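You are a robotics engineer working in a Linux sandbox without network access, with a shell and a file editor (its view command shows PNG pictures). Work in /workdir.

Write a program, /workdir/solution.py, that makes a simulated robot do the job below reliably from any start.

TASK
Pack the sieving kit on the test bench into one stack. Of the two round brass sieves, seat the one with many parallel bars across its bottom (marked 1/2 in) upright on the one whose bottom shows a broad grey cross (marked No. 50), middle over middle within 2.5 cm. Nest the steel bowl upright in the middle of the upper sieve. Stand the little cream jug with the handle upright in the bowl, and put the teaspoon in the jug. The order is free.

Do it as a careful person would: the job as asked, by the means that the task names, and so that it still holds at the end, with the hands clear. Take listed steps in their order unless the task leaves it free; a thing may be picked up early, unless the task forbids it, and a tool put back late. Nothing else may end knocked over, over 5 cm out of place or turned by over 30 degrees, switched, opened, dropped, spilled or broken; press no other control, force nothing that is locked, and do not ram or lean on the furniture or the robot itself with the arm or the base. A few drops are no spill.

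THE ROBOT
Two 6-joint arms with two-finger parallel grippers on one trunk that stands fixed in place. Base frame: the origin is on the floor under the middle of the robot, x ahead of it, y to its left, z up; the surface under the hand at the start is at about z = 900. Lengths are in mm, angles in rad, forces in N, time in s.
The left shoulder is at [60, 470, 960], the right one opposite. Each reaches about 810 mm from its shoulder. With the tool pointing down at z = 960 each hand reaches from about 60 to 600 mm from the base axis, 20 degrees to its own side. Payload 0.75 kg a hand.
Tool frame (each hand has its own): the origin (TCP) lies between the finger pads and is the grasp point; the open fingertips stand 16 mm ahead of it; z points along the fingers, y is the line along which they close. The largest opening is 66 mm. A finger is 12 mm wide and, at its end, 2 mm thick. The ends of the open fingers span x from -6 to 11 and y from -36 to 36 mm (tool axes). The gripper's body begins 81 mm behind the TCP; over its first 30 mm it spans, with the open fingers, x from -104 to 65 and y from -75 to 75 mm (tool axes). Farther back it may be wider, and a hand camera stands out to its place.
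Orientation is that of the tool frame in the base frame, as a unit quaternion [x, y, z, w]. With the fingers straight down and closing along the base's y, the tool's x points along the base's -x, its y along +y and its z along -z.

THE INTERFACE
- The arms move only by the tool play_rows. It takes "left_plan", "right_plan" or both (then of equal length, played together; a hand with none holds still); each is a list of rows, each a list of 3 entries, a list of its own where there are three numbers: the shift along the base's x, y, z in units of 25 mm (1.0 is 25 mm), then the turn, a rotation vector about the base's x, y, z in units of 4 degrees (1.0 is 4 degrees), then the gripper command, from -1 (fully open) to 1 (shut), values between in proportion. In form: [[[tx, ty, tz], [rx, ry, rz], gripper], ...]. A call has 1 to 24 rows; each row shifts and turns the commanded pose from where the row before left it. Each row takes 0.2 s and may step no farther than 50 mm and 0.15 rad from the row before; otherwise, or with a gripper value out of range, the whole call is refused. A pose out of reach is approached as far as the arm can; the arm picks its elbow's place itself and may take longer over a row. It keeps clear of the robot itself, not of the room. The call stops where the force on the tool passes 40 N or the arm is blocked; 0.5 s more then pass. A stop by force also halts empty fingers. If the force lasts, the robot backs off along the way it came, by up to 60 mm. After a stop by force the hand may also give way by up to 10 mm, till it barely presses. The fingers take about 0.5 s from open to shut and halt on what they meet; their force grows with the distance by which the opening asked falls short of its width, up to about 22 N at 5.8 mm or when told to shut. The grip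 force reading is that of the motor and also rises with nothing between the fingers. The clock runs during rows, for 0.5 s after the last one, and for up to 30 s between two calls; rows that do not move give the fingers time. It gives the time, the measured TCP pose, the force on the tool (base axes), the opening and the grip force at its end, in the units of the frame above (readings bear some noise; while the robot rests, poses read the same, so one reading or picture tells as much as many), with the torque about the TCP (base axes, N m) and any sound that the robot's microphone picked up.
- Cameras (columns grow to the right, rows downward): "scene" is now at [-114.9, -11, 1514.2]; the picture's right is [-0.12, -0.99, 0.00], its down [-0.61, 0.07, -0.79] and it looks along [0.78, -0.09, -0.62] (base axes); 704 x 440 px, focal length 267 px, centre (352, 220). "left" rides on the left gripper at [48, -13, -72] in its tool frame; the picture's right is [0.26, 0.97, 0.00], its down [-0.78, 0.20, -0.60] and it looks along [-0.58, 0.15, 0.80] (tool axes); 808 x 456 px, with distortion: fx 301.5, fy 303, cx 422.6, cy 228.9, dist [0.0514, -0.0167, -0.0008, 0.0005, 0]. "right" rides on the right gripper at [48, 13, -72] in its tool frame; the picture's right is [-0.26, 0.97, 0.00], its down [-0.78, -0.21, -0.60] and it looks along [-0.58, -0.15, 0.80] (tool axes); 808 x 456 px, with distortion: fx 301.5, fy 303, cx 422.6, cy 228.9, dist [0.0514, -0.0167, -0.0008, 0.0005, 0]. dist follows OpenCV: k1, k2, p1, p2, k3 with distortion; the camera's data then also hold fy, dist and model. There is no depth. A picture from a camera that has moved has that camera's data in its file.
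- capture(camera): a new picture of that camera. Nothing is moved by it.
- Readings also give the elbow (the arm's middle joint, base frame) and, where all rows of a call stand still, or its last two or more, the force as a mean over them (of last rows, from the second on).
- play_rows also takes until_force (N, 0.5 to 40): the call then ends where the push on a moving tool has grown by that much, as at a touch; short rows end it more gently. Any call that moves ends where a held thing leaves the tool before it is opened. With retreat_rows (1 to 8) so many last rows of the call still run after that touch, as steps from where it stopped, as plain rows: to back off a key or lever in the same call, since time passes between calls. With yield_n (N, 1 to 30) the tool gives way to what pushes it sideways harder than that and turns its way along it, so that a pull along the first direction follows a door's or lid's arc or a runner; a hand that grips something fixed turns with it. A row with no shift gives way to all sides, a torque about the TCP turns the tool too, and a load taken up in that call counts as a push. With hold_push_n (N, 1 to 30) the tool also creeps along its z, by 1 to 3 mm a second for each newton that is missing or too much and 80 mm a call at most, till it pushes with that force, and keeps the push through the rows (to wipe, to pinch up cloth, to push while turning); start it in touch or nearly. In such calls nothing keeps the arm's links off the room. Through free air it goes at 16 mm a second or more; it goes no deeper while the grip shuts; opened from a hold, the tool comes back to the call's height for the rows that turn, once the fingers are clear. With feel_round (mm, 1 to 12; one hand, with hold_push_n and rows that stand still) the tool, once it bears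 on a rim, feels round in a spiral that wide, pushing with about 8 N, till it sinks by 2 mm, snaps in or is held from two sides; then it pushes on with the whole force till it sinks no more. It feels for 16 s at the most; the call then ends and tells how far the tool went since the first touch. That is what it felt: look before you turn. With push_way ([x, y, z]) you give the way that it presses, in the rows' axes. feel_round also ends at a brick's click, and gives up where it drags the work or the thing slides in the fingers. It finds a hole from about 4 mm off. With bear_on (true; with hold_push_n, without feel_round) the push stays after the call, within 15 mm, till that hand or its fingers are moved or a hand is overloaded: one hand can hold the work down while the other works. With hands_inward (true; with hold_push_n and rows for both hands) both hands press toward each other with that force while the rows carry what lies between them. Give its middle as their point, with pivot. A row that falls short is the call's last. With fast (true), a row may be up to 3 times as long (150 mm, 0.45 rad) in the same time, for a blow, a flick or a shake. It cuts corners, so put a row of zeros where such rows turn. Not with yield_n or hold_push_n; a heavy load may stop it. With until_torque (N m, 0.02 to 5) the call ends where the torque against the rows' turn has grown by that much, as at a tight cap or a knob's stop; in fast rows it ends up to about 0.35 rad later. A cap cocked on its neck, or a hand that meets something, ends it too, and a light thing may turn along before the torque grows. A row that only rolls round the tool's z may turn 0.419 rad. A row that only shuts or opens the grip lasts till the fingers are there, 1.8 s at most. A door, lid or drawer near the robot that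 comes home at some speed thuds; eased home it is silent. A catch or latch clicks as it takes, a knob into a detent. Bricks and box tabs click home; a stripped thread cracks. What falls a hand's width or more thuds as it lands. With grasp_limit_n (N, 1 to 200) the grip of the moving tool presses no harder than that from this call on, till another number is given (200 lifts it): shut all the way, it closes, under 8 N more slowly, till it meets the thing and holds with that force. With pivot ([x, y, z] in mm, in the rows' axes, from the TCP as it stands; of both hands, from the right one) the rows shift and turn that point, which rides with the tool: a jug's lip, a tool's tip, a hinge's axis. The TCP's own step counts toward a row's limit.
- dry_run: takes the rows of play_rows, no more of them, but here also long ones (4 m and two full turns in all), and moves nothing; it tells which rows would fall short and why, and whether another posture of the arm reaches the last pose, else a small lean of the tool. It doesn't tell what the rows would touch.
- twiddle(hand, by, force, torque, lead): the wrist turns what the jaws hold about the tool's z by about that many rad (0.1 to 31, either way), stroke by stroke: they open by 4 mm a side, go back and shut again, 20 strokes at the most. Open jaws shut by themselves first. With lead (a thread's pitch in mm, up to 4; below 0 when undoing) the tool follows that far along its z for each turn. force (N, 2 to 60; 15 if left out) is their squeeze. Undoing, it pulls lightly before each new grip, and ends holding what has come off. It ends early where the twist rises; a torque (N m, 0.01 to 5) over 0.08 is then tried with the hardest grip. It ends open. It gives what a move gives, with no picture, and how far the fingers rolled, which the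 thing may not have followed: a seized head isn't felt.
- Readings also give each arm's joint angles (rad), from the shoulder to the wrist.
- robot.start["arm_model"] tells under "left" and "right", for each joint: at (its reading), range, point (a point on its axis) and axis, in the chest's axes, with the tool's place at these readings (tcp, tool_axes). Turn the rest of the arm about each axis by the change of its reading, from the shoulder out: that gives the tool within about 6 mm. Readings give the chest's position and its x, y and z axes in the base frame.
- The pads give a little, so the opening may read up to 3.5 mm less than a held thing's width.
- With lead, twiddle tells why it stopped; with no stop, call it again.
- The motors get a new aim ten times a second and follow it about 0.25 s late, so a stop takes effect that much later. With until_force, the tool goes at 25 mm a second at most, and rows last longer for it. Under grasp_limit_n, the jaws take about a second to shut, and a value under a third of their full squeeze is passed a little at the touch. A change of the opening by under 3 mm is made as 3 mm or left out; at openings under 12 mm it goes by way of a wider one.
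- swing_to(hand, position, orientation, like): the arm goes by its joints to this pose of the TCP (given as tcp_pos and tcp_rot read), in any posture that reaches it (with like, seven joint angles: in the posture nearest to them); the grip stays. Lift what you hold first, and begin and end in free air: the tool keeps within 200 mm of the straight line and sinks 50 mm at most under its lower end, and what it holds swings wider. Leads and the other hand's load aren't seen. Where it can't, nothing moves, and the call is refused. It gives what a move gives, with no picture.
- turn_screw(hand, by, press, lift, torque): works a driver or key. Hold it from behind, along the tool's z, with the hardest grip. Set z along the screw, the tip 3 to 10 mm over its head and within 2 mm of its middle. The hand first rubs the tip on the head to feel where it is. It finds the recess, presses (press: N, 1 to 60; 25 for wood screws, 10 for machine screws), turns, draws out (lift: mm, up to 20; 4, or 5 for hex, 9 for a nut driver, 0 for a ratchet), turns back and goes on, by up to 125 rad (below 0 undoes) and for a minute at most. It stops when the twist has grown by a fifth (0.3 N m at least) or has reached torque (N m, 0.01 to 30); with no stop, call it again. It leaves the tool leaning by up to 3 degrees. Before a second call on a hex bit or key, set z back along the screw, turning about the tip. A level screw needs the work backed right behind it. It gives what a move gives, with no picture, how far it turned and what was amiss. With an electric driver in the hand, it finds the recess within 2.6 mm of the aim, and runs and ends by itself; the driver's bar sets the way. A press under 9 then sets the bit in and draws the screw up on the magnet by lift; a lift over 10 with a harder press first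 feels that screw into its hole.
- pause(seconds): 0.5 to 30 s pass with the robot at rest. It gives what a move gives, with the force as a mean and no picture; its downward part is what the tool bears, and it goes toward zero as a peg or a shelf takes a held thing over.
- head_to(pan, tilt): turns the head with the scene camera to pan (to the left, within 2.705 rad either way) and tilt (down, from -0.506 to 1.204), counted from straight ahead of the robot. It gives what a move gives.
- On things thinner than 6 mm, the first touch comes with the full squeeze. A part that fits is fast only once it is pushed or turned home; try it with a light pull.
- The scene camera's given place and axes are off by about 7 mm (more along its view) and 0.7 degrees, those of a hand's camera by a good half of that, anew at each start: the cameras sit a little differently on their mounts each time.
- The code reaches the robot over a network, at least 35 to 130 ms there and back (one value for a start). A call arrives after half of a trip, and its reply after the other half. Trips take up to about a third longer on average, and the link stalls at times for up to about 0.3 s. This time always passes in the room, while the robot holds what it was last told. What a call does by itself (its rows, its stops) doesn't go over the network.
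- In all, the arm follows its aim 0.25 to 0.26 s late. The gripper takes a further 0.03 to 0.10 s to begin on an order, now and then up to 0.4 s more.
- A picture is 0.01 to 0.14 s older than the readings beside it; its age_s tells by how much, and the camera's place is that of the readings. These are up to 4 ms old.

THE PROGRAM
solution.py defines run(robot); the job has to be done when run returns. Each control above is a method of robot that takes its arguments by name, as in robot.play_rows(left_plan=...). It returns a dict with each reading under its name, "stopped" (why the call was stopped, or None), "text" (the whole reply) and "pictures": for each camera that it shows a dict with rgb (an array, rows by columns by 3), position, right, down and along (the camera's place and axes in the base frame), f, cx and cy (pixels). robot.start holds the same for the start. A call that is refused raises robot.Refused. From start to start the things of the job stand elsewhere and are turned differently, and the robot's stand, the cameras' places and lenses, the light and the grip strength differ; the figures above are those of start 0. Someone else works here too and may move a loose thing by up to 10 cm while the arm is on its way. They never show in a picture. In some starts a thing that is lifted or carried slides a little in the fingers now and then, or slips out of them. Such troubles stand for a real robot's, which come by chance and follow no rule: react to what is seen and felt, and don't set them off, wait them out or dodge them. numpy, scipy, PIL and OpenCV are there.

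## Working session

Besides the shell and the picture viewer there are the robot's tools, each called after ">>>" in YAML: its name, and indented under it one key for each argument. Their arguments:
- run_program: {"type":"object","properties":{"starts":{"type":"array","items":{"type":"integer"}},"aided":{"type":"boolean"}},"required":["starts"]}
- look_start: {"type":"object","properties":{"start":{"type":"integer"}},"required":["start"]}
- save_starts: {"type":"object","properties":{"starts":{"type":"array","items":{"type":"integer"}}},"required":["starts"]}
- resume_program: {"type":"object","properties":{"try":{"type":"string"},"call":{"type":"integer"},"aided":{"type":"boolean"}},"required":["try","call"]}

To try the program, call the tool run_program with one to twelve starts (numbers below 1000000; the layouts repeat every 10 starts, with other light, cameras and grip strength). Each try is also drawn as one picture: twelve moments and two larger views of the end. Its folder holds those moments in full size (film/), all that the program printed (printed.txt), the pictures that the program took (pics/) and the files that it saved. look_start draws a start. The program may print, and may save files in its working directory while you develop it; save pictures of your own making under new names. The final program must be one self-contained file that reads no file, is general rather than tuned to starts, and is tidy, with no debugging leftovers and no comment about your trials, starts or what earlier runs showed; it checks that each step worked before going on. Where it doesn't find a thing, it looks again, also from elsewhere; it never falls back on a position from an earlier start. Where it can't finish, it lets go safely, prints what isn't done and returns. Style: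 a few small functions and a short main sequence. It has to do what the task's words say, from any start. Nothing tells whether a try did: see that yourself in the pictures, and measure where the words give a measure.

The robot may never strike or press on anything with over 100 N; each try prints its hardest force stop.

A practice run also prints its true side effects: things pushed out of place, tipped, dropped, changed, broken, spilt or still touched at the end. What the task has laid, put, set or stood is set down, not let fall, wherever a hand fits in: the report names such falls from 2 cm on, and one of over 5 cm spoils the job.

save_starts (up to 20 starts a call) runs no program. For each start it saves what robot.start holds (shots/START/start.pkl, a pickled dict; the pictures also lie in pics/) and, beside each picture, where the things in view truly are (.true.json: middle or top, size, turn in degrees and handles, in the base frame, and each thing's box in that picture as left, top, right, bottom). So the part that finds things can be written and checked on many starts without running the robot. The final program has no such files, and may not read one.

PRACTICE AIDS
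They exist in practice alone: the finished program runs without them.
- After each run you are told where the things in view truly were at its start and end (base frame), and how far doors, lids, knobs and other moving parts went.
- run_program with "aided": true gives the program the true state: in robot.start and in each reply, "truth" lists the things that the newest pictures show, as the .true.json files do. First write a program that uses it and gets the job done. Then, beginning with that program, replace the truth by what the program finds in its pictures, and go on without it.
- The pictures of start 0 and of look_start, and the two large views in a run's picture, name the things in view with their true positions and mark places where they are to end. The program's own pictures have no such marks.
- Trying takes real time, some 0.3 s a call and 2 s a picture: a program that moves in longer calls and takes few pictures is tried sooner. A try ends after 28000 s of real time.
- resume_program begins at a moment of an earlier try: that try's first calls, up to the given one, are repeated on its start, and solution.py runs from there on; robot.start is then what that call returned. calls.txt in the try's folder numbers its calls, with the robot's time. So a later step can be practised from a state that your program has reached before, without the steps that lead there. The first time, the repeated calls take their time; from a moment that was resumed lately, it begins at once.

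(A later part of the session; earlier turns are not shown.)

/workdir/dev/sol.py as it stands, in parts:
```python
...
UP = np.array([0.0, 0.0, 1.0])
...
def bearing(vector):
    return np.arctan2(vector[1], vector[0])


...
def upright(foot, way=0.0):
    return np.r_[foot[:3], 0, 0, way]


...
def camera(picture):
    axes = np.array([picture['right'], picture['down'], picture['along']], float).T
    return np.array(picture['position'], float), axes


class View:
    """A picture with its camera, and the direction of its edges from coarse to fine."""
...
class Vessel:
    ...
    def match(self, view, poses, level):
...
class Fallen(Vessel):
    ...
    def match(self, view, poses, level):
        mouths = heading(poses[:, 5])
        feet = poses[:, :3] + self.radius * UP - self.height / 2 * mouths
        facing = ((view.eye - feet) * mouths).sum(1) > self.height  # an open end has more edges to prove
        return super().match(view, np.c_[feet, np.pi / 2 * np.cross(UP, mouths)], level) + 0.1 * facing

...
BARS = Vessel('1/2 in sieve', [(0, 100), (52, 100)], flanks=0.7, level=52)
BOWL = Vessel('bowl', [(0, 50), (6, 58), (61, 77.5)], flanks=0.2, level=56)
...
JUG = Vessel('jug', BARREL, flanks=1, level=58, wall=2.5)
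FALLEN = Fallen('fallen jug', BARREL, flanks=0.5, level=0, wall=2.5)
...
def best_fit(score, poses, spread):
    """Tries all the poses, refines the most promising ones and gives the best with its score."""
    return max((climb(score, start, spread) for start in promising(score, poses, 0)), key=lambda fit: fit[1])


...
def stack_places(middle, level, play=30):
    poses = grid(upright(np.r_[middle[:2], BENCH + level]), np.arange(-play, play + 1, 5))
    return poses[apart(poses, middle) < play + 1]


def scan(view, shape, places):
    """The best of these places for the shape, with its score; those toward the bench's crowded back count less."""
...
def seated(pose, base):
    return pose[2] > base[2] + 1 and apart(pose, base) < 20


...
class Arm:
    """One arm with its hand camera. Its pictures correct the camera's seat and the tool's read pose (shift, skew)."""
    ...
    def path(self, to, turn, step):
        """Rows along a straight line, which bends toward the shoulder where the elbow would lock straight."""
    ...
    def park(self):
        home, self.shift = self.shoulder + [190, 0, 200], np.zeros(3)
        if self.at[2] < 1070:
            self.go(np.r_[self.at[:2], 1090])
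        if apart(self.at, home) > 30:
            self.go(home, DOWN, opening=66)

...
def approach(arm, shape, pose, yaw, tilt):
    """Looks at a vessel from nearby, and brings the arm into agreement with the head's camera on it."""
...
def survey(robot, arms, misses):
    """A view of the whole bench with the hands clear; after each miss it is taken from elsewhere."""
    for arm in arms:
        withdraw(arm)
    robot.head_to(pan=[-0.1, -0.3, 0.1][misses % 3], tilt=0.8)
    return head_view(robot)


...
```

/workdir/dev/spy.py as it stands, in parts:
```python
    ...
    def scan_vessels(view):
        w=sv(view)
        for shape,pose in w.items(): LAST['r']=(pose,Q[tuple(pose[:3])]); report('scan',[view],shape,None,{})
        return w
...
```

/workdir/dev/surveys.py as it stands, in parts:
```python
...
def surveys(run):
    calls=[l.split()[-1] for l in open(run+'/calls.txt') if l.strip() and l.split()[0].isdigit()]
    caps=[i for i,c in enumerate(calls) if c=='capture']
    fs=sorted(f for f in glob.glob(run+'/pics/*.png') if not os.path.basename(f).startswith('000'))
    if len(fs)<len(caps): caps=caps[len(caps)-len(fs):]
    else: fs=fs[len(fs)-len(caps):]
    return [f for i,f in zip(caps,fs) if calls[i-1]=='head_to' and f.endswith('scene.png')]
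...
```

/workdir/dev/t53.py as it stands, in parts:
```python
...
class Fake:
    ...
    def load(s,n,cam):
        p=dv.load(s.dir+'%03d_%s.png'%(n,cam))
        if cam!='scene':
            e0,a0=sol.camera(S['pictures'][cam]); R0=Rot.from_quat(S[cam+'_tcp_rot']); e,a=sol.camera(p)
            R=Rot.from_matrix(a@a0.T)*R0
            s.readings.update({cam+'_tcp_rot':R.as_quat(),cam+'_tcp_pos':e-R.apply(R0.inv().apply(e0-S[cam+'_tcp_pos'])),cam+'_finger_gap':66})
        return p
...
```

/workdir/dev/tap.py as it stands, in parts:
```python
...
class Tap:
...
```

```bash
cd /workdir && ls runs/083_start253/pics | tail -40; python3 -c "
from PIL import Image
im=Image.open('runs/083_start253/film.png'); print(im.size)
im=Image.open('runs/083_start253/film/11_456s.png'); print(im.size)
"; cat dev/tap.py; cat dev/seg.sh; cat /tmp/mv.py; sed -n 140,200p runs/083_start253/calls.txt | tr '\n' ';'
```

```text
226_scene.json
226_scene.png
232_right.json
232_right.png
237_scene.json
237_scene.png
243_left.json
243_left.png
247_scene.json
247_scene.png
251_right.json
251_right.png
255_scene.json
255_scene.png
261_right.json
261_right.png
265_scene.json
265_scene.png
271_left.json
271_left.png
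275_scene.json
275_scene.png
281_left.json
281_left.png
285_scene.json
285_scene.png
288_left.json
288_left.png
292_scene.json
292_scene.png
298_left.json
298_left.png
302_scene.json
302_scene.png
308_left.json
308_left.png
312_scene.json
312_scene.png
315_left.json
315_left.png
(1280, 1000)
(640, 400)
import numpy as np
import pickle as _pickle
class Tap:
    jug=False
    def __init__(s,robot,verbose=True):
        s._r=robot; s.start=robot.start; s.Refused=robot.Refused; s.log=[('start',{},{k:v for k,v in robot.start.items() if k!='pictures'})]; s.verbose=verbose; s.truth=robot.start.get('truth'); s.n=0; s.cam='start'; s.t=0
    def __getattr__(s,k):
        def call(**kw):
            r=getattr(s._r,k)(**kw); s.n+=1
            s.log.append((k,kw,{a:b for a,b in r.items() if a!='pictures'}))
            if k=='capture':
                s.cam=kw['camera']
                if r.get('truth'): s.truth=r['truth']
            if k=='play_rows' and s.verbose:
                for h in('left','right'):
                    if h+'_plan' in kw:
                        P=kw[h+'_plan']; d=np.sum([p[0] for p in P],0)*25
                        extra=[l for l in r['text'].split('\n') if not any(l.startswith(q) for q in('time','left','right','chest','head','stop'))]
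                        print(' #%d'%s.n,h[0],'PUSH %.1fs'%(r['time']-s.t) if 'hold_push_n' in kw else 'd',np.round(d).astype(int),'at',np.round(r[h+'_tcp_pos']).astype(int),'F',np.round(r[h+'_contact_force']).astype(int),'gap',r[h+'_finger_gap'],(r['stopped'] or '').split('): ')[-1][:60],extra or '',*([(np.round(t['centre']).astype(int).tolist(),t['tilt']) for t in r.get('truth') or [] if 'jug' in t['name'] or 'spoon' in t['name']] if Tap.jug and h=='right' else []))
            s.t=r.get('time',s.t)
            return r
        return call
    def save(s): _pickle.dump(s.log,open('log.pkl','wb'))
#!/bin/bash
# seg.sh run from to
awk -v a=$2 -v b=$3 '/^ #[0-9]/{n=substr($1,2)+0} n>=a&&n<=b' /workdir/runs/$1/notes.txt | grep -vE "\.scan|^ *scan |Looking|Lifting" | cut -c1-165 | sed 's/lean \[0 0 0\] //; s/  */ /g; s/\[ /[/g; s/ *$//; s/find //; s/'"'"'//g'
import sys, cv2, numpy as np
C=int(sys.argv[1]); fs=sys.argv[2:]; W=1300//C; H=int(W*.565)
T=[]
for f in fs:
    r,n=f.split(':'); import glob
    d=glob.glob('/workdir/runs/'+r.replace('_','_start'))[0]
    t=cv2.resize(cv2.imread('%s/v%s.jpg'%(d,n)),(W,H),interpolation=cv2.INTER_AREA); cv2.putText(t,f,(60,16),0,.5,(0,255,255)); T.append(t)
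while len(T)%C: T.append(0*T[0])
cv2.imwrite('/tmp/m.png',np.vstack([np.hstack(T[k:k+C]) for k in range(0,len(T),C)]))
140 202.3 s play_rows;141 203.3 s play_rows;142 207.1 s play_rows;143 209.9 s play_rows;144 211.3 s play_rows;145 212.5 s play_rows;146 213.7 s play_rows;147 217.0 s play_rows;148 218.2 s head_to;149 218.3 s capture;150 223.9 s play_rows;151 224.9 s play_rows;152 224.9 s capture;153 226.7 s play_rows;154 230.1 s play_rows;155 231.4 s head_to;156 231.4 s capture;157 237.5 s play_rows;158 238.7 s play_rows;159 239.4 s play_rows;160 240.2 s play_rows;161 241.0 s play_rows;162 241.1 s capture;163 242.6 s play_rows;164 246.2 s play_rows;165 247.4 s head_to;166 247.5 s capture;167 253.0 s play_rows;168 254.4 s play_rows;169 255.6 s play_rows;170 256.9 s play_rows;171 258.0 s play_rows;172 258.1 s capture;173 259.7 s play_rows;174 262.4 s play_rows;175 263.6 s head_to;176 263.7 s capture;177 269.5 s play_rows;178 270.4 s play_rows;179 270.5 s capture;180 272.1 s play_rows;181 275.4 s play_rows;182 276.8 s head_to;183 276.8 s capture;184 282.8 s play_rows;185 284.0 s play_rows;186 284.8 s play_rows;187 285.5 s play_rows;188 286.3 s play_rows;189 286.4 s capture;190 288.0 s play_rows;191 291.6 s play_rows;192 292.8 s head_to;193 292.9 s capture;194 298.0 s play_rows;195 298.9 s play_rows;196 299.8 s play_rows;197 299.9 s capture;198 301.5 s play_rows;199 304.2 s play_rows;200 305.4 s head_to;
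```

View /workdir/runs/083_start253/film.png

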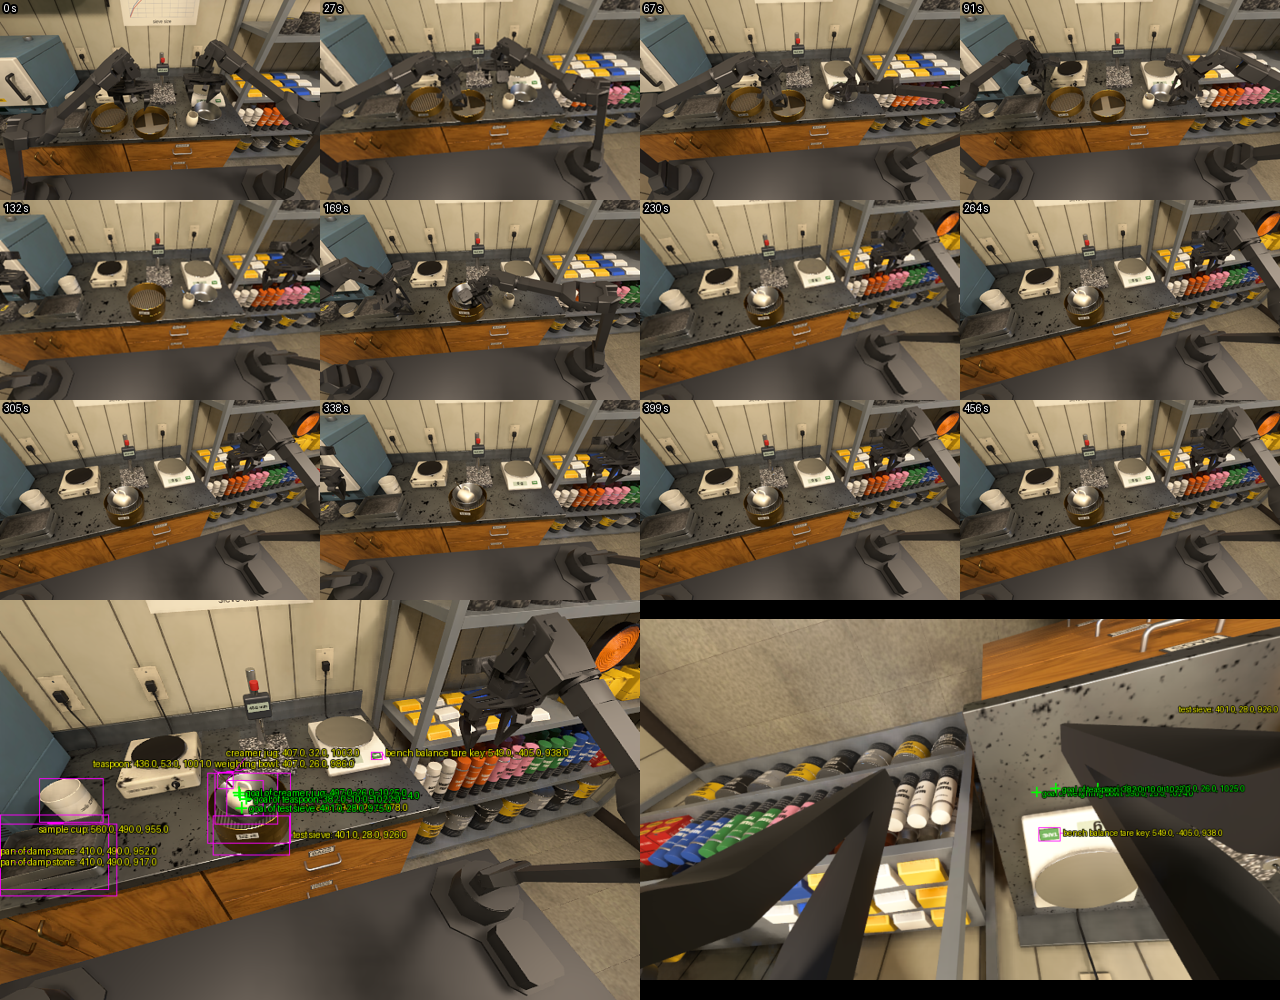

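```bash
cd /workdir && dev/seg.sh 085_start251 0 45 | head -90; ls runs | grep -E "235|242|247|249" | tr '\n' ' '
```

```text
== survey []
fallen [406.95906772 -187.13825093 900. 0. 0.
 3.86959628]
== stand_up [right]
 #3 r d [94 230 -71] at [342 -247 1102] F [-11 -9 -8] gap 65.6 ([402, -194, 925], 86) ([428, -164, 909], 7)
 #4 r d [5 6 -52] at [350 -237 1055] F [2 0 7] gap 65.6 ([402, -194, 925], 86) ([428, -164, 909], 7)
 [r5] fallen jug q0.71 [397 -185 892] d[-10 2 -8] lean [0 0 397] ERR [3 -2 5] true [393 -184 888] tilt 86 yaw -50.0
 #6 r d [69 69 -52] at [418 -169 996] F [-14 -14 -7] gap 65.6 ([402, -194, 925], 86) ([428, -164, 909], 7)
 #7 r d [2 1 6] at [419 -168 1001] F [-14 -13 -7] gap 65.6 ([402, -194, 925], 86) ([428, -164, 909], 7)
 [r8] fallen jug q0.47 [396 -192 901] d[-1 -6 9] lean [0 0 401] ERR [2 -8 13] true [393 -184 888] tilt 86 yaw -50.0
 #9 r d [-1 -5 -25] at [419 -170 983] F [1 2 5] gap 65.6 ([402, -194, 925], 86) ([428, -164, 909], 7)
 #10 r d [-1 -3 -7] at [418 -173 976] F [2 2 6] gap 65.6 ([402, -194, 925], 86) ([428, -164, 909], 7)
 #11 r d [0 0 -20] at [418 -174 955] F [3 2 6] gap 65.6 ([402, -194, 925], 86) ([428, -164, 909], 7)
 #12 r d [0 1 -19] at [418 -172 937] F [3 3 6] gap 65.6 ([402, -194, 925], 86) ([428, -164, 909], 7)
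 #13 r d [0 0 0] at [418 -172 934] F [-7 -6 2] gap 59.7 ([402, -195, 925], 88) ([427, -165, 909], 10)
 #14 r d [-11 -9 32] at [406 -181 950] F [13 10 -2] gap 59.4 ([394, -201, 936], 74) ([422, -169, 929], 13)
 #15 r d [-10 -10 31] at [396 -192 983] F [13 9 -2] gap 59.4 ([391, -207, 963], 48) ([416, -178, 973], 36)
 #16 r d [-8 -6 -14] at [392 -195 976] F [12 10 -2] gap 59.4 ([391, -210, 954], 38) ([415, -182, 971], 47)
== let_go [right]
 #17 r d [0 0 0] at [392 -195 979] F [11 9 -2] gap 65.9 ([419, -185, 925], 86) ([450, -155, 909], 9)
 #18 r d [0 0 30] at [391 -196 1003] F [1 2 -10] gap 65.9 ([419, -185, 925], 86) ([450, -155, 909], 9)
 #19 r d [1 1 51] at [393 -195 1054] F [3 1 -10] gap 65.9 ([419, -185, 925], 86) ([450, -155, 909], 9)
== survey []
 #20 r d [0 0 36] at [395 -193 1089] F [2 1 -9] gap 65.9 ([419, -185, 925], 86) ([450, -155, 909], 9)
 #21 r d [-145 -277 71] at [247 -470 1176] F [-7 0 -12] gap 65.9 ([419, -185, 925], 86) ([450, -155, 909], 9)
fallen [4.26679053e+02 -1.77495919e+02 9.00000000e+02 0.00000000e+00
 0.00000000e+00 5.14403574e-01]
== stand_up [right]
 #24 r d [110 254 -76] at [355 -220 1098] F [-12 -11 -9] gap 65.9 ([419, -185, 925], 86) ([450, -155, 909], 9)
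 #25 r d [2 3 -48] at [360 -215 1052] F [4 3 6] gap 65.9 ([419, -185, 925], 86) ([450, -155, 909], 9)
 [r26] fallen jug q0.69 [416 -175 893] d[-10 2 -7] lean [0 0 30] ERR [5 -1 5] true [411 -174 888] tilt 86 yaw -56.0
 #27 r d [81 54 -50] at [438 -162 1000] F [-17 -13 -7] gap 65.9 ([419, -185, 925], 86) ([450, -155, 909], 9)
 [r28] fallen jug q0.47 [413 -181 903] d[-3 -6 10] lean [0 0 33] ERR [2 -7 15] true [411 -174 888] tilt 86 yaw -56.0
 #29 r d [0 -3 -22] at [438 -166 977] F [-19 -14 -6] gap 65.9 ([419, -185, 925], 86) ([450, -155, 909], 9)
 #30 r d [-1 1 -19] at [440 -164 963] F [3 2 6] gap 65.9 ([419, -185, 925], 86) ([450, -155, 909], 9)
 #31 r d [-2 -1 -25] at [437 -166 937] F [2 2 5] gap 65.9 ([419, -185, 925], 86) ([450, -155, 909], 9)
 #32 r d [0 0 0] at [436 -165 937] F [-11 -10 0] gap 60.8 ([419, -185, 925], 86) ([450, -155, 909], 9)
 #33 r d [-11 -8 31] at [426 -173 950] F [14 12 0] gap 60.2 ([411, -191, 937], 79) ([447, -158, 924], 2)
 #34 r d [-13 -8 33] at [415 -181 985] F [13 10 -2] gap 60.2 ([405, -195, 965], 54) ([433, -164, 971], 30)
 #35 r d [-10 -6 -14] at [408 -185 977] F [12 11 -3] gap 60.2 ([400, -195, 951], 40) ([426, -166, 967], 44)
== let_go [right]
 #36 r d [0 0 0] at [407 -184 980] F [10 9 -1] gap 65.9 ([434, -176, 925], 86) ([464, -144, 909], 11)
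 #37 r d [0 0 30] at [405 -186 1004] F [3 -1 -7] gap 65.9 ([434, -176, 925], 86) ([464, -144, 909], 11)
 #38 r d [2 2 51] at [408 -182 1053] F [1 2 -8] gap 65.9 ([434, -176, 925], 86) ([464, -144, 909], 11)
== survey []
 #39 r d [0 0 37] at [408 -181 1090] F [0 2 -9] gap 65.9 ([434, -176, 925], 86) ([464, -144, 909], 11)
 #40 r d [-158 -289 70] at [249 -470 1175] F [-5 0 -11] gap 65.9 ([434, -176, 925], 86) ([464, -144, 909], 11)
fallen [439.81478752 -170.02501186 900. 0. 0.
 3.70224867]
== stand_up [right]
 #43 r d [123 258 -75] at [371 -217 1100] F [-12 -11 -10] gap 65.9 ([434, -176, 925], 86) ([464, -144, 909], 11)
 #44 r d [1 4 -50] at [375 -210 1054] F [3 2 7] gap 65.9 ([434, -176, 925], 86) ([464, -144, 909], 11)
 [r45] fallen jug q0.72 [430 -167 894] d[-9 3 -6] lean [0 0 391] ERR [4 -2 6] true [426 -165 888] tilt 86 yaw -56.0
070_start235 071_start235 072_start235 074_start235 076_start242 076_start247 077_start242 077_start247 078_start247 079_start247 080_start247 081_start247 082_start247 082_start249 
```

```bash
cd /workdir && cat > solution.py <<'EOF'
import sys; sys.path.insert(0,'/workdir/dev')
import spy, sol, tap, numpy as np, pickle
tap.Tap.jug=True
def run(robot):
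    def main(robot):
        readings = dict(robot.start)
        arms = [sol.Arm(robot, name, readings) for name in ('left', 'right')]
        view = sol.survey(robot, arms, 0); where = sol.scan_vessels(view)
        for t in robot.truth: print({k:v for k,v in t.items() if k in('name','centre','size','tilt','yaw')})
        for arm in arms:
            out = sol.bearing(where[sol.BOWL][:3]-arm.shoulder)
            sol.approach(arm, sol.BARS, where[sol.BARS], out, 0.4)
            arm.park()
    sol.run=main
    spy.run(robot)
EOF
grep -n "" runs/083_start253/calls.txt | sed -n 130,142p; sed -n 1,40p dev/dv.py
```

```text
130:130 191.2 s play_rows
131:131 191.2 s capture
132:132 191.8 s capture
133:133 193.5 s play_rows
134:134 193.5 s capture
135:135 194.9 s play_rows
136:136 196.0 s play_rows
137:137 197.2 s play_rows
138:138 198.2 s play_rows
139:139 199.8 s play_rows
140:140 202.3 s play_rows
141:141 203.3 s play_rows
142:142 207.1 s play_rows
import sys; sys.path.insert(0,'/workdir/dev')
import numpy as np, cv2, json, pickle, glob, os
def load(png):
    pic=json.load(open(png[:-4]+'.json')); pic['rgb']=cv2.imread(png)[...,::-1].copy(); return pic
class Spy:
    """records the lines that a match draws"""
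    def __init__(s,v): s.v=v; s.L=[]
    def __getattr__(s,k): return getattr(s.v,k)
    def along(s,lines,level): s.L.append(s.v.pixels(lines)); return s.v.along(lines,level)
def overlay(v,items,scale=2,box=None,text=''):
    im=cv2.resize(np.clip(v.rgb,0,255).astype(np.uint8)[...,::-1],None,fx=scale,fy=scale,interpolation=cv2.INTER_CUBIC)
    for k,(shape,pose) in enumerate(items):
        s=Spy(v); shape.match(s,np.array([pose],float),2)
        for L in s.L:
            for u,w in L.reshape(-1,2):
                if abs(u)<3000 and abs(w)<3000: cv2.circle(im,(int(round((u+.5)*scale-.5)),int(round((w+.5)*scale-.5))),1,[(0,255,0),(0,0,255),(255,255,0),(255,0,255),(0,255,255)][k%5],-1)
    if box is not None: im=im[int(box[1]*scale):int(box[3]*scale),int(box[0]*scale):int(box[2]*scale)].copy()
    cv2.putText(im,text,(3,12),0,0.45,(0,255,0))
    return im
def sheet(ims,cols,out='/tmp/a.png'):
    h=max(i.shape[0] for i in ims); w=max(i.shape[1] for i in ims)
    M=np.zeros((h*((len(ims)+cols-1)//cols),w*cols,3),np.uint8)
    for k,i in enumerate(ims): M[(k//cols)*h:(k//cols)*h+i.shape[0],(k%cols)*w:(k%cols)*w+i.shape[1]]=i
    cv2.imwrite(out,M)
_M={}
def png(run,n):
    if run not in _M:
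        L=pickle.load(open(run+'/log.pkl','rb')); ns=[i for i,c in enumerate(L) if c[0]=='capture']
        fs=sorted(f for f in glob.glob(run+'/pics/*.png') if not os.path.basename(f).startswith('000'))
        _M[run]=dict(zip(ns,fs[-len(ns):]))
    return _M[run][n]
def view(run,d):
    import sol
    v=sol.View(load(png(run,d['n'])),d['eye'],d['axes'],(2,1.2,0.7,8) if d['cam']=='scene' else (6,3,1.2,18),d['hidden']); v.n=d['n']; v.cam=d['cam']; return v
def finds(run): return pickle.load(open(run+'/finds.pkl','rb'))
def around(v,items,point,size,scale,text=''):
    u=v.pixels(np.array(point[:3],float)); h,w=v.rgb.shape[:2]; x=int(np.clip(u[0]-size/2,0,w-size)); y=int(np.clip(u[1]-size/2,0,h-size))
    im=overlay(v,items,scale,(x,y,x+size,y+size))
    if getattr(v,'cam','scene')!='scene': im=im[::-1,::-1].copy()
    cv2.putText(im,text,(3,12),0,0.45,(0,255,0)); return im
```

>>> resume_program:
  try: "083_start253"
  call: 147
  aided: true

```text
start 253: the program ran to its end; ended at 235 s after 14 calls; force stops 0; side effects: creamer jug tipped; creamer jug was dropped, not set down; creamer jug was let fall 5 cm into its place; picture: runs/086_start253/film.png
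truly, at the start (base frame, mm): test sieve middle [451.0, 265.0, 926.0], turned -89.0 degrees; test sieve middle [401.0, 28.0, 926.0], turned 98.0 degrees; weighing bowl middle [445.0, -297.0, 930.0], turned 0.0 degrees; creamer jug middle [412.0, -200.0, 937.0], turned 0.0 degrees; teaspoon middle [427.0, -114.0, 907.0], turned -2.0 degrees; gauge plunger middle [655.0, -50.0, 1093.0], slid to -0.0 (shut 0.0, open 75.0); bench balance tare key middle [549.0, -405.0, 938.0], slid to -0.0 (shut 0.0, open 3.0); hot plate dial middle [584.0, 235.0, 939.0], turned to 0.0 degrees (shut 0.0, open 140.0)
truly, at the end (base frame, mm): test sieve middle [398.0, 25.0, 978.0], turned -99.0 degrees; test sieve middle [401.0, 28.0, 926.0], turned 97.0 degrees; weighing bowl middle [407.0, 26.0, 986.0], turned 39.0 degrees; creamer jug middle [407.0, 32.0, 1003.0], turned -49.0 degrees; teaspoon middle [436.0, 53.0, 1001.0], turned -146.0 degrees; pan of damp stone middle [410.0, 490.0, 952.0], turned -87.0 degrees; pan of damp stone middle [410.0, 490.0, 917.0], turned -90.0 degrees; tin of asphalt binder middle [410.0, 660.0, 927.0], turned 0.0 degrees; sample cup middle [560.0, 490.0, 955.0], turned 0.0 degrees; bench balance tare key middle [549.0, -405.0, 938.0], slid to -0.0 (shut 0.0, open 3.0); sample oven power switch middle [506.0, 715.0, 957.0], turned to -12.0 degrees (shut -12.0, open 12.0); asphalt core middle [410.0, 770.0, 931.0], turned 0.0 degrees; sample oven door middle [495.0, 823.0, 1137.0], turned to 0.0 degrees (shut 0.0, open 110.0)
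truly, parts that move: gauge plunger slides from 0 (shut) to 75 (open) mm: -0 at the start, -0 to -0 on the way, -0 at the end; bench balance tare key slides from 0 (shut) to 3 (open) mm: -0 at the start, -0 to -0 on the way, -0 at the end; hot plate dial turns from 0 (shut) to 140 (open) degrees: 0 at the start, 0 to 0 on the way, 0 at the end; sample oven power switch turns from -12 (shut) to 12 (open) degrees: -12 at the start, -12 to -12 on the way, -12 at the end; sample oven door turns from 0 (shut) to 110 (open) degrees: 0 at the start, 0 to 0 on the way, 0 at the end; bags drawer slides from 0 (shut) to 368 (open) mm: 0 at the start, 0 to 0 on the way, 0 at the end; discs drawer slides from 0 (shut) to 368 (open) mm: 0 at the start, 0 to 0 on the way, 0 at the end
```

```bash
cd /workdir && cat runs/086_start253/notes.txt | cut -c1-200; ls runs/086_start253 runs/086_start253/pics; python3 - <<'EOF'
import cv2,glob,numpy as np
fs=sorted(glob.glob('/workdir/runs/086_start253/pics/*.png'))
H=[cv2.imread(f) for f in fs if 'scene' not in f][-2:]
S=cv2.imread([f for f in fs if 'scene' in f][0])
s=cv2.resize(S[150:270,270:430],(608,456),interpolation=cv2.INTER_CUBIC)
cv2.imwrite('/tmp/m.png',np.hstack([s]+[h[:,150:650] for h in H]))
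EOF
```

```text
== survey []
    .scan 1/2  [408.   8. 900.] q0.41
    .scan 1/2  [404.   6. 952.] q0.53
    .scan No.  [ 378. -390.  900.] q0.30
    .scan No.  [408.   8. 900.] q0.51
    .scan bowl [414.   7. 956.] q0.64
    .scan jug [413.  18. 958.] q0.32
    .scan jug [ 412. -495.  900.] q0.31
    .scan bowl [ 534. -319.  900.] q0.38
    scan ['s2'] No. 50 sieve q0.51 [408   8 900]  lean [0 0 0] ERR [  7 -20   0] true [401  28 900] tilt 0 yaw 97.0
    scan ['s2'] 1/2 in sieve q0.53 [404   6 952]  lean [0 0 0] ERR [  6 -19   0] true [398  25 952] tilt 0 yaw -99.0
    scan ['s2'] jug q0.31 [ 412 -495  900]  lean [  0   0 110] ERR [  14 -537  -66] true [398  42 966] tilt 88 yaw -49.0
    scan ['s2'] bowl q0.64 [414   7 956]  lean [0 0 0] ERR [  7 -19   0] true [407  26 956] tilt 0 yaw 39.0
{'name': 'test sieve', 'centre': [398.0, 25.0, 978.0], 'size': [200.0, 200.0, 52.0], 'yaw': -99.0, 'tilt': 0}
{'name': 'test sieve', 'centre': [401.0, 28.0, 926.0], 'size': [200.0, 200.0, 52.0], 'yaw': 97.0, 'tilt': 0}
{'name': 'weighing bowl', 'centre': [407.0, 26.0, 986.0], 'size': [156.0, 152.0, 61.0], 'yaw': 39.0, 'tilt': 0}
{'name': 'creamer jug', 'centre': [407.0, 32.0, 1003.0], 'size': [90.0, 63.0, 75.0], 'yaw': -49.0, 'tilt': 88}
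{'name': 'teaspoon', 'centre': [436.0, 53.0, 1001.0], 'size': [140.0, 29.0, 14.0], 'yaw': -146.0, 'tilt': 32}
{'name': 'pan of damp stone', 'centre': [410.0, 490.0, 952.0], 'size': [200.0, 140.0, 35.0], 'yaw': -87.0, 'tilt': 0}
{'name': 'pan of damp stone', 'centre': [410.0, 490.0, 917.0], 'size': [200.0, 140.0, 35.0], 'yaw': -90.0, 'tilt': 0}
{'name': 'tin of asphalt binder', 'centre': [410.0, 660.0, 927.0], 'size': [80.0, 80.0, 55.0], 'yaw': 0.0, 'tilt': 0}
{'name': 'sample cup', 'centre': [560.0, 490.0, 955.0], 'size': [90.0, 88.0, 110.0], 'yaw': 0.0, 'tilt': 0}
{'name': 'bench balance tare key', 'centre': [549.0, -405.0, 938.0]}
{'name': 'sample oven power switch', 'centre': [506.0, 715.0, 957.0]}
{'name': 'asphalt core', 'centre': [410.0, 770.0, 931.0], 'size': [100.0, 100.0, 62.0], 'yaw': 0.0, 'tilt': 0}
{'name': 'sample oven door', 'centre': [495.0, 823.0, 1137.0]}
 #3 l d [  78 -364    9] at [ 328  108 1166] F [ -9  13 -11] gap 65.6  
 #4 l d [  0  -2 -44] at [ 331  100 1114] F [ 12 -15   8] gap 65.6  
    find ['s5'] 1/2 in sieve q0.47 [404   6 952] d[0 0 0] lean [0 0 0] ERR [  6 -19   0] true [398  25 952] tilt 0 yaw -99.0
    find ['l6'] 1/2 in sieve q0.54 [394  38 947] d[-10  32  -5] lean [2 1 0] ERR [-4 13 -5] true [398  25 952] tilt 0 yaw -99.0
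      shift [  7. -27.   2.] skew [-1.7 -1.   0. ]
 #7 l d [-81 370  46] at [ 250  472 1169] F [ 1  0 -9] gap 65.6  
 #8 r d [ 79 380   1] at [ 328  -97 1167] F [ -9 -13 -11] gap 65.9   ([407, 32, 1003], 88) ([436, 53, 1001], 32)
 #9 r d [  2   3 -45] at [ 333  -87 1113] F [12 16 10] gap 65.9   ([407, 32, 1003], 88) ([436, 53, 1001], 32)
    find ['s10'] 1/2 in sieve q0.52 [403   6 952] d[-1  0  0] lean [0 0 0] ERR [  5 -19   0] true [398  25 952] tilt 0 yaw -99.0
    find ['r11'] 1/2 in sieve q0.51 [412  16 947] d[ 8 10 -5] lean [-3 -5  0] ERR [14 -9 -5] true [398  25 952] tilt 0 yaw -99.0
      shift [  5. -20.   5.] skew [3.3 4.6 0. ]
 #12 r d [ -83 -383   47] at [ 249 -471 1170] F [ 2  1 -8] gap 65.9   ([407, 32, 1003], 88) ([436, 53, 1001], 32)
runs/086_start253:
calls.txt
film
film.png
finds.pkl
log.pkl
notes.txt
pics
printed.txt
solution.py
v002s.jpg
v005s.jpg
v006l.jpg
v010s.jpg
v011r.jpg

runs/086_start253/pics:
178_left.json
178_left.png
179_right.json
179_right.png
181_scene.json
181_scene.png
184_scene.json
184_scene.png
185_left.json
185_left.png
189_scene.json
189_scene.png
190_right.json
190_right.png
```

View /tmp/m.png

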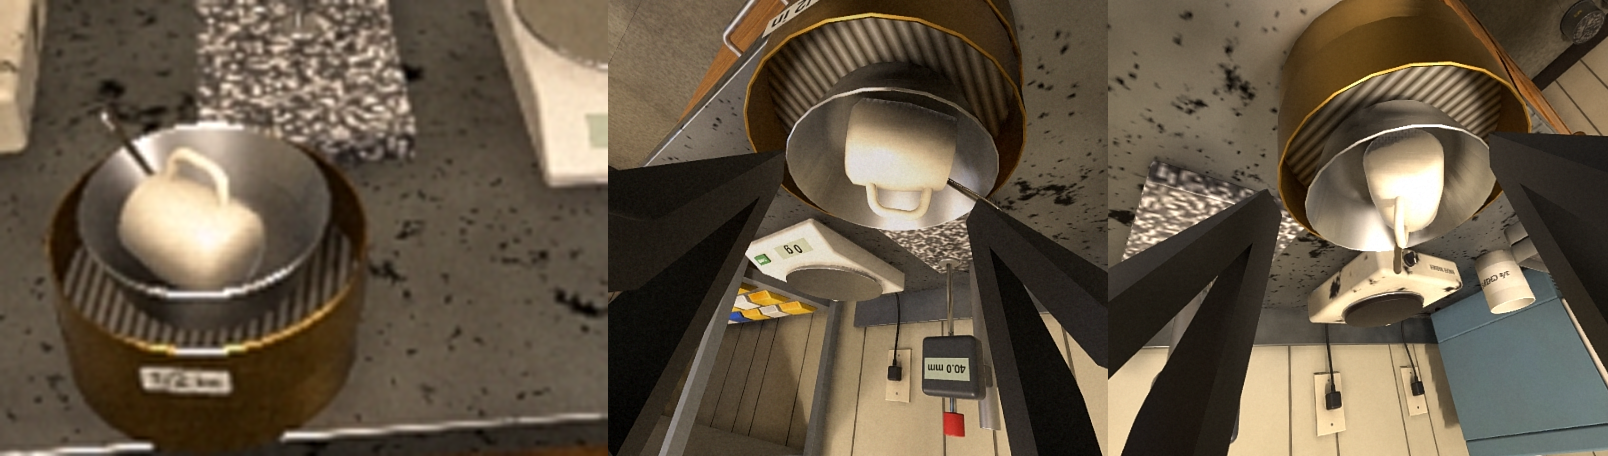

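```bash
cd /workdir && cat dev/surveys.py; cat > dev/t60.py <<'EOF'
import sys; sys.path.insert(0,'/workdir/dev')
import sol, dv, glob, numpy as np
from sol import *
from surveys import surveys
for run in sys.argv[1:]:
    for png in surveys(run):
        pic=dv.load(png); view=View(pic,*camera(pic),(2,1.2,0.7,8))
        try: where=scan_vessels(view)
        except Setback: continue
        if not seated(where[BOWL],where[BARS]): continue
        st=scan(view,JUG,stack_places(where[BOWL],JUG.level,play=15))[1]
        places=stack_places(where[BOWL],JUG.level,play=20)
        places=np.concatenate([places+upright(0*UP,w) for w in np.radians(np.arange(0,360,15))])
        p,q=best_fit(lambda poses,level: FALLEN.match(view,poses,level),places,[5,5,0,0,0,0.1])
        print(png[-36:],'seated' if seated(where[JUG],where[BOWL]) else 'out   ','stand %.2f fallen %.2f'%(st,q),(p-where[BOWL])[:2].round(),np.degrees(p[5]).round(),flush=True)
EOF
```

```text
import glob,os
def surveys(run):
    calls=[l.split()[-1] for l in open(run+'/calls.txt') if l.strip() and l.split()[0].isdigit()]
    caps=[i for i,c in enumerate(calls) if c=='capture']
    fs=sorted(f for f in glob.glob(run+'/pics/*.png') if not os.path.basename(f).startswith('000'))
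    if len(fs)<len(caps): caps=caps[len(caps)-len(fs):]
    else: fs=fs[len(fs)-len(caps):]
    return [f for i,f in zip(caps,fs) if calls[i-1]=='head_to' and f.endswith('scene.png')]
if __name__=='__main__':
    n=0
    for r in sorted(glob.glob('/workdir/runs/*')):
        try: s=surveys(r)
        except Exception as e: print(r,e); continue
        n+=len(s); print(os.path.basename(r),len(s),end='; ')
    print(n)
```

```bash
cd /workdir && time ( (OMP_NUM_THREADS=1 python3 dev/t60.py runs/083_start253 runs/083_start250 runs/083_start254 runs/083_start255 runs/083_start256 > /tmp/a.txt &  OMP_NUM_THREADS=1 python3 dev/t60.py runs/084_* runs/083_start251 > /tmp/b.txt; wait) ); cat /tmp/a.txt /tmp/b.txt | cut -c1-110
```

```text
runs/083_start253/pics/144_scene.png out    stand 0.14 fallen 0.47 [-11.   8.] 96.0
runs/083_start253/pics/170_scene.png out    stand 0.30 fallen 0.57 [-4.  9.] 231.0
runs/083_start253/pics/178_scene.png out    stand 0.30 fallen 0.55 [-2.  9.] 231.0
runs/083_start253/pics/189_scene.png out    stand 0.29 fallen 0.62 [-1.  8.] 53.0
runs/083_start253/pics/200_scene.png out    stand 0.30 fallen 0.58 [-3. 10.] 230.0
runs/083_start253/pics/207_scene.png out    stand 0.31 fallen 0.56 [2. 9.] 230.0
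runs/083_start253/pics/218_scene.png out    stand 0.30 fallen 0.58 [-3.  9.] 231.0
runs/083_start253/pics/226_scene.png out    stand 0.30 fallen 0.58 [-4.  8.] 232.0
runs/083_start253/pics/237_scene.png out    stand 0.31 fallen 0.57 [ 2. 10.] 231.0
runs/083_start253/pics/247_scene.png out    stand 0.32 fallen 0.59 [-1.  9.] 231.0
runs/083_start253/pics/255_scene.png out    stand 0.29 fallen 0.58 [-3. 10.] 230.0
runs/083_start253/pics/265_scene.png out    stand 0.30 fallen 0.56 [-2.  9.] 232.0
runs/083_start253/pics/275_scene.png out    stand 0.31 fallen 0.59 [-2.  9.] 232.0
runs/083_start253/pics/285_scene.png out    stand 0.28 fallen 0.57 [-3.  9.] 232.0
runs/083_start253/pics/292_scene.png out    stand 0.31 fallen 0.58 [-1.  9.] 231.0
runs/083_start253/pics/302_scene.png out    stand 0.30 fallen 0.60 [-2.  9.] 231.0
runs/083_start253/pics/312_scene.png out    stand 0.30 fallen 0.58 [-3. 10.] 233.0
runs/083_start250/pics/145_scene.png out    stand 0.11 fallen 0.50 [-37.   9.] 99.0
runs/083_start250/pics/181_scene.png seated stand 0.59 fallen 0.56 [22. 11.] 120.0
runs/083_start254/pics/146_scene.png out    stand 0.06 fallen 0.41 [19. 21.] 188.0
runs/083_start254/pics/182_scene.png seated stand 0.58 fallen 0.62 [27. 13.] 125.0
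runs/083_start255/pics/149_scene.png out    stand 0.10 fallen 0.45 [-34.   9.] 93.0
runs/083_start255/pics/185_scene.png seated stand 0.61 fallen 0.55 [23.  9.] 117.0
runs/083_start256/pics/152_scene.png out    stand 0.11 fallen 0.41 [-35.   9.] 265.0
runs/083_start256/pics/188_scene.png seated stand 0.59 fallen 0.59 [19. 18.] 123.0
runs/084_start257/pics/144_scene.png out    stand 0.10 fallen 0.51 [-37.   6.] 100.0
runs/084_start257/pics/180_scene.png seated stand 0.61 fallen 0.56 [ 3. 10.] 273.0
runs/084_start258/pics/143_scene.png out    stand 0.12 fallen 0.50 [-11.   7.] 93.0
runs/084_start258/pics/180_scene.png seated stand 0.67 fallen 0.60 [9. 3.] -6.0
runs/084_start259/pics/143_scene.png out    stand 0.07 fallen 0.41 [22. 20.] 185.0
runs/084_start259/pics/179_scene.png seated stand 0.56 fallen 0.60 [25. 11.] 122.0
runs/084_start260/pics/143_scene.png out    stand 0.15 fallen 0.54 [-35.   5.] 97.0
runs/084_start260/pics/179_scene.png seated stand 0.62 fallen 0.55 [6. 1.] 3.0
runs/084_start261/pics/143_scene.png out    stand 0.14 fallen 0.45 [-36.   6.] 271.0
runs/084_start261/pics/179_scene.png seated stand 0.63 fallen 0.58 [10.  1.] -4.0
runs/084_start262/pics/144_scene.png out    stand 0.10 fallen 0.49 [-35.   3.] 265.0
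runs/084_start262/pics/181_scene.png seated stand 0.58 fallen 0.53 [13. -4.] 3.0
runs/083_start251/pics/158_scene.png out    stand 0.14 fallen 0.45 [ 18. -38.] 148.0
runs/083_start251/pics/181_scene.png out    stand 0.10 fallen 0.48 [ 18. -38.] 150.0
runs/083_start251/pics/204_scene.png out    stand 0.13 fallen 0.45 [ 18. -38.] 148.0
runs/083_start251/pics/223_scene.png out    stand 0.10 fallen 0.44 [ 17. -37.] 147.0
runs/083_start251/pics/245_scene.png out    stand 0.12 fallen 0.42 [-35.   6.] 99.0
runs/083_start251/pics/267_scene.png out    stand 0.13 fallen 0.43 [ 18. -37.] 146.0
runs/083_start251/pics/287_scene.png out    stand 0.12 fallen 0.43 [22. 36.] 207.0
runs/083_start251/pics/307_scene.png out    stand 0.12 fallen 0.45 [ 15. -39.] 146.0
runs/083_start251/pics/327_scene.png out    stand 0.12 fallen 0.47 [ 18. -38.] 148.0
runs/083_start251/pics/361_scene.png seated stand 0.61 fallen 0.59 [9. 1.] 9.0
runs/083_start251/pics/370_scene.png seated stand 0.63 fallen 0.59 [7. 1.] 7.0
runs/083_start251/pics/386_scene.png seated stand 0.58 fallen 0.57 [8. 1.] 6.0
real	1m2.343s
user	1m44.156s
sys	0m1.233s
```

```bash
cd /workdir && python3 - <<'EOF'
import json,glob
for s in range(10):
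    fs=glob.glob('shots/%d/pics/*scene*.true.json'%s) or glob.glob('shots/%d/pics/*.true.json'%s)
    T=json.load(open(fs[0]))
    T=T if isinstance(T,list) else T.get('things',T)
    print(s,[(t['name'][:9],[int(v) for v in t['centre'][:2]]) for t in T if any(k in t['name'] for k in('sieve','bowl','jug','spoon','tare','dial','pan of'))][:8])
EOF
cat runs/070_start235/printed.txt | head -5; head -3 runs/071_start235/calls.txt; grep -c . runs/07*_start235/calls.txt; grep -n "stand_up" runs/07*/notes.txt | head -20
```

```text
0 [('test siev', [447, 255]), ('test siev', [450, 13]), ('weighing ', [445, -297]), ('creamer j', [412, -200]), ('teaspoon', [410, -115]), ('bench bal', [549, -405]), ('hot plate', [584, 235])]
1 [('test siev', [427, 249]), ('test siev', [430, 30]), ('weighing ', [400, -377]), ('creamer j', [381, -224]), ('teaspoon', [410, -115]), ('pan of da', [410, 490]), ('pan of da', [410, 490]), ('bench bal', [549, -405])]
2 [('test siev', [480, 210]), ('test siev', [442, -18]), ('weighing ', [438, -396]), ('creamer j', [394, -242]), ('teaspoon', [460, -165]), ('pan of da', [460, 440]), ('pan of da', [460, 440]), ('bench bal', [599, -455])]
3 [('test siev', [451, 265]), ('test siev', [401, 28]), ('weighing ', [445, -297]), ('creamer j', [412, -200]), ('teaspoon', [427, -114]), ('bench bal', [549, -405]), ('hot plate', [584, 235])]
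4 [('test siev', [530, 260]), ('test siev', [496, 23]), ('weighing ', [545, -297]), ('creamer j', [512, -200]), ('teaspoon', [469, -138]), ('pan of da', [510, 490]), ('pan of da', [510, 490])]
5 [('test siev', [427, 200]), ('test siev', [423, -19]), ('weighing ', [388, -403]), ('creamer j', [412, -250]), ('teaspoon', [445, -174]), ('pan of da', [410, 440]), ('pan of da', [410, 440]), ('bench bal', [549, -455])]
6 [('test siev', [430, 210]), ('test siev', [421, -28]), ('weighing ', [399, -454]), ('creamer j', [412, -250]), ('teaspoon', [438, -176]), ('pan of da', [410, 440]), ('pan of da', [410, 440]), ('bench bal', [549, -455])]
7 [('test siev', [455, 266]), ('test siev', [484, 40]), ('weighing ', [452, -395]), ('creamer j', [465, -216]), ('teaspoon', [460, -115]), ('pan of da', [460, 490]), ('pan of da', [460, 490]), ('bench bal', [599, -405])]
8 [('test siev', [422, 214]), ('test siev', [395, -25]), ('weighing ', [389, -426]), ('creamer j', [412, -250]), ('teaspoon', [410, -165]), ('pan of da', [410, 440]), ('pan of da', [410, 440]), ('bench bal', [549, -455])]
9 [('test siev', [515, 219]), ('test siev', [492, -19]), ('weighing ', [458, -425]), ('creamer j', [462, -250]), ('teaspoon', [460, -165]), ('pan of da', [460, 440]), ('pan of da', [460, 440]), ('bench bal', [599, -455])]
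Looking again: stopped in row 10 (right hand): the held thing left the tool; the commanded pose is now the measured one
Looking again: the fingers missed the teaspoon
Looking again: the fingers missed the teaspoon
Looking again: the fingers missed the teaspoon
Looking again: the fingers missed the teaspoon
1 1.1 s play_rows
2 2.7 s play_rows
3 3.8 s head_to
runs/070_start235/calls.txt:456
runs/071_start235/calls.txt:231
runs/072_start235/calls.txt:340
runs/074_start235/calls.txt:284
runs/076_start242/notes.txt:205:== stand_up ['right']
```

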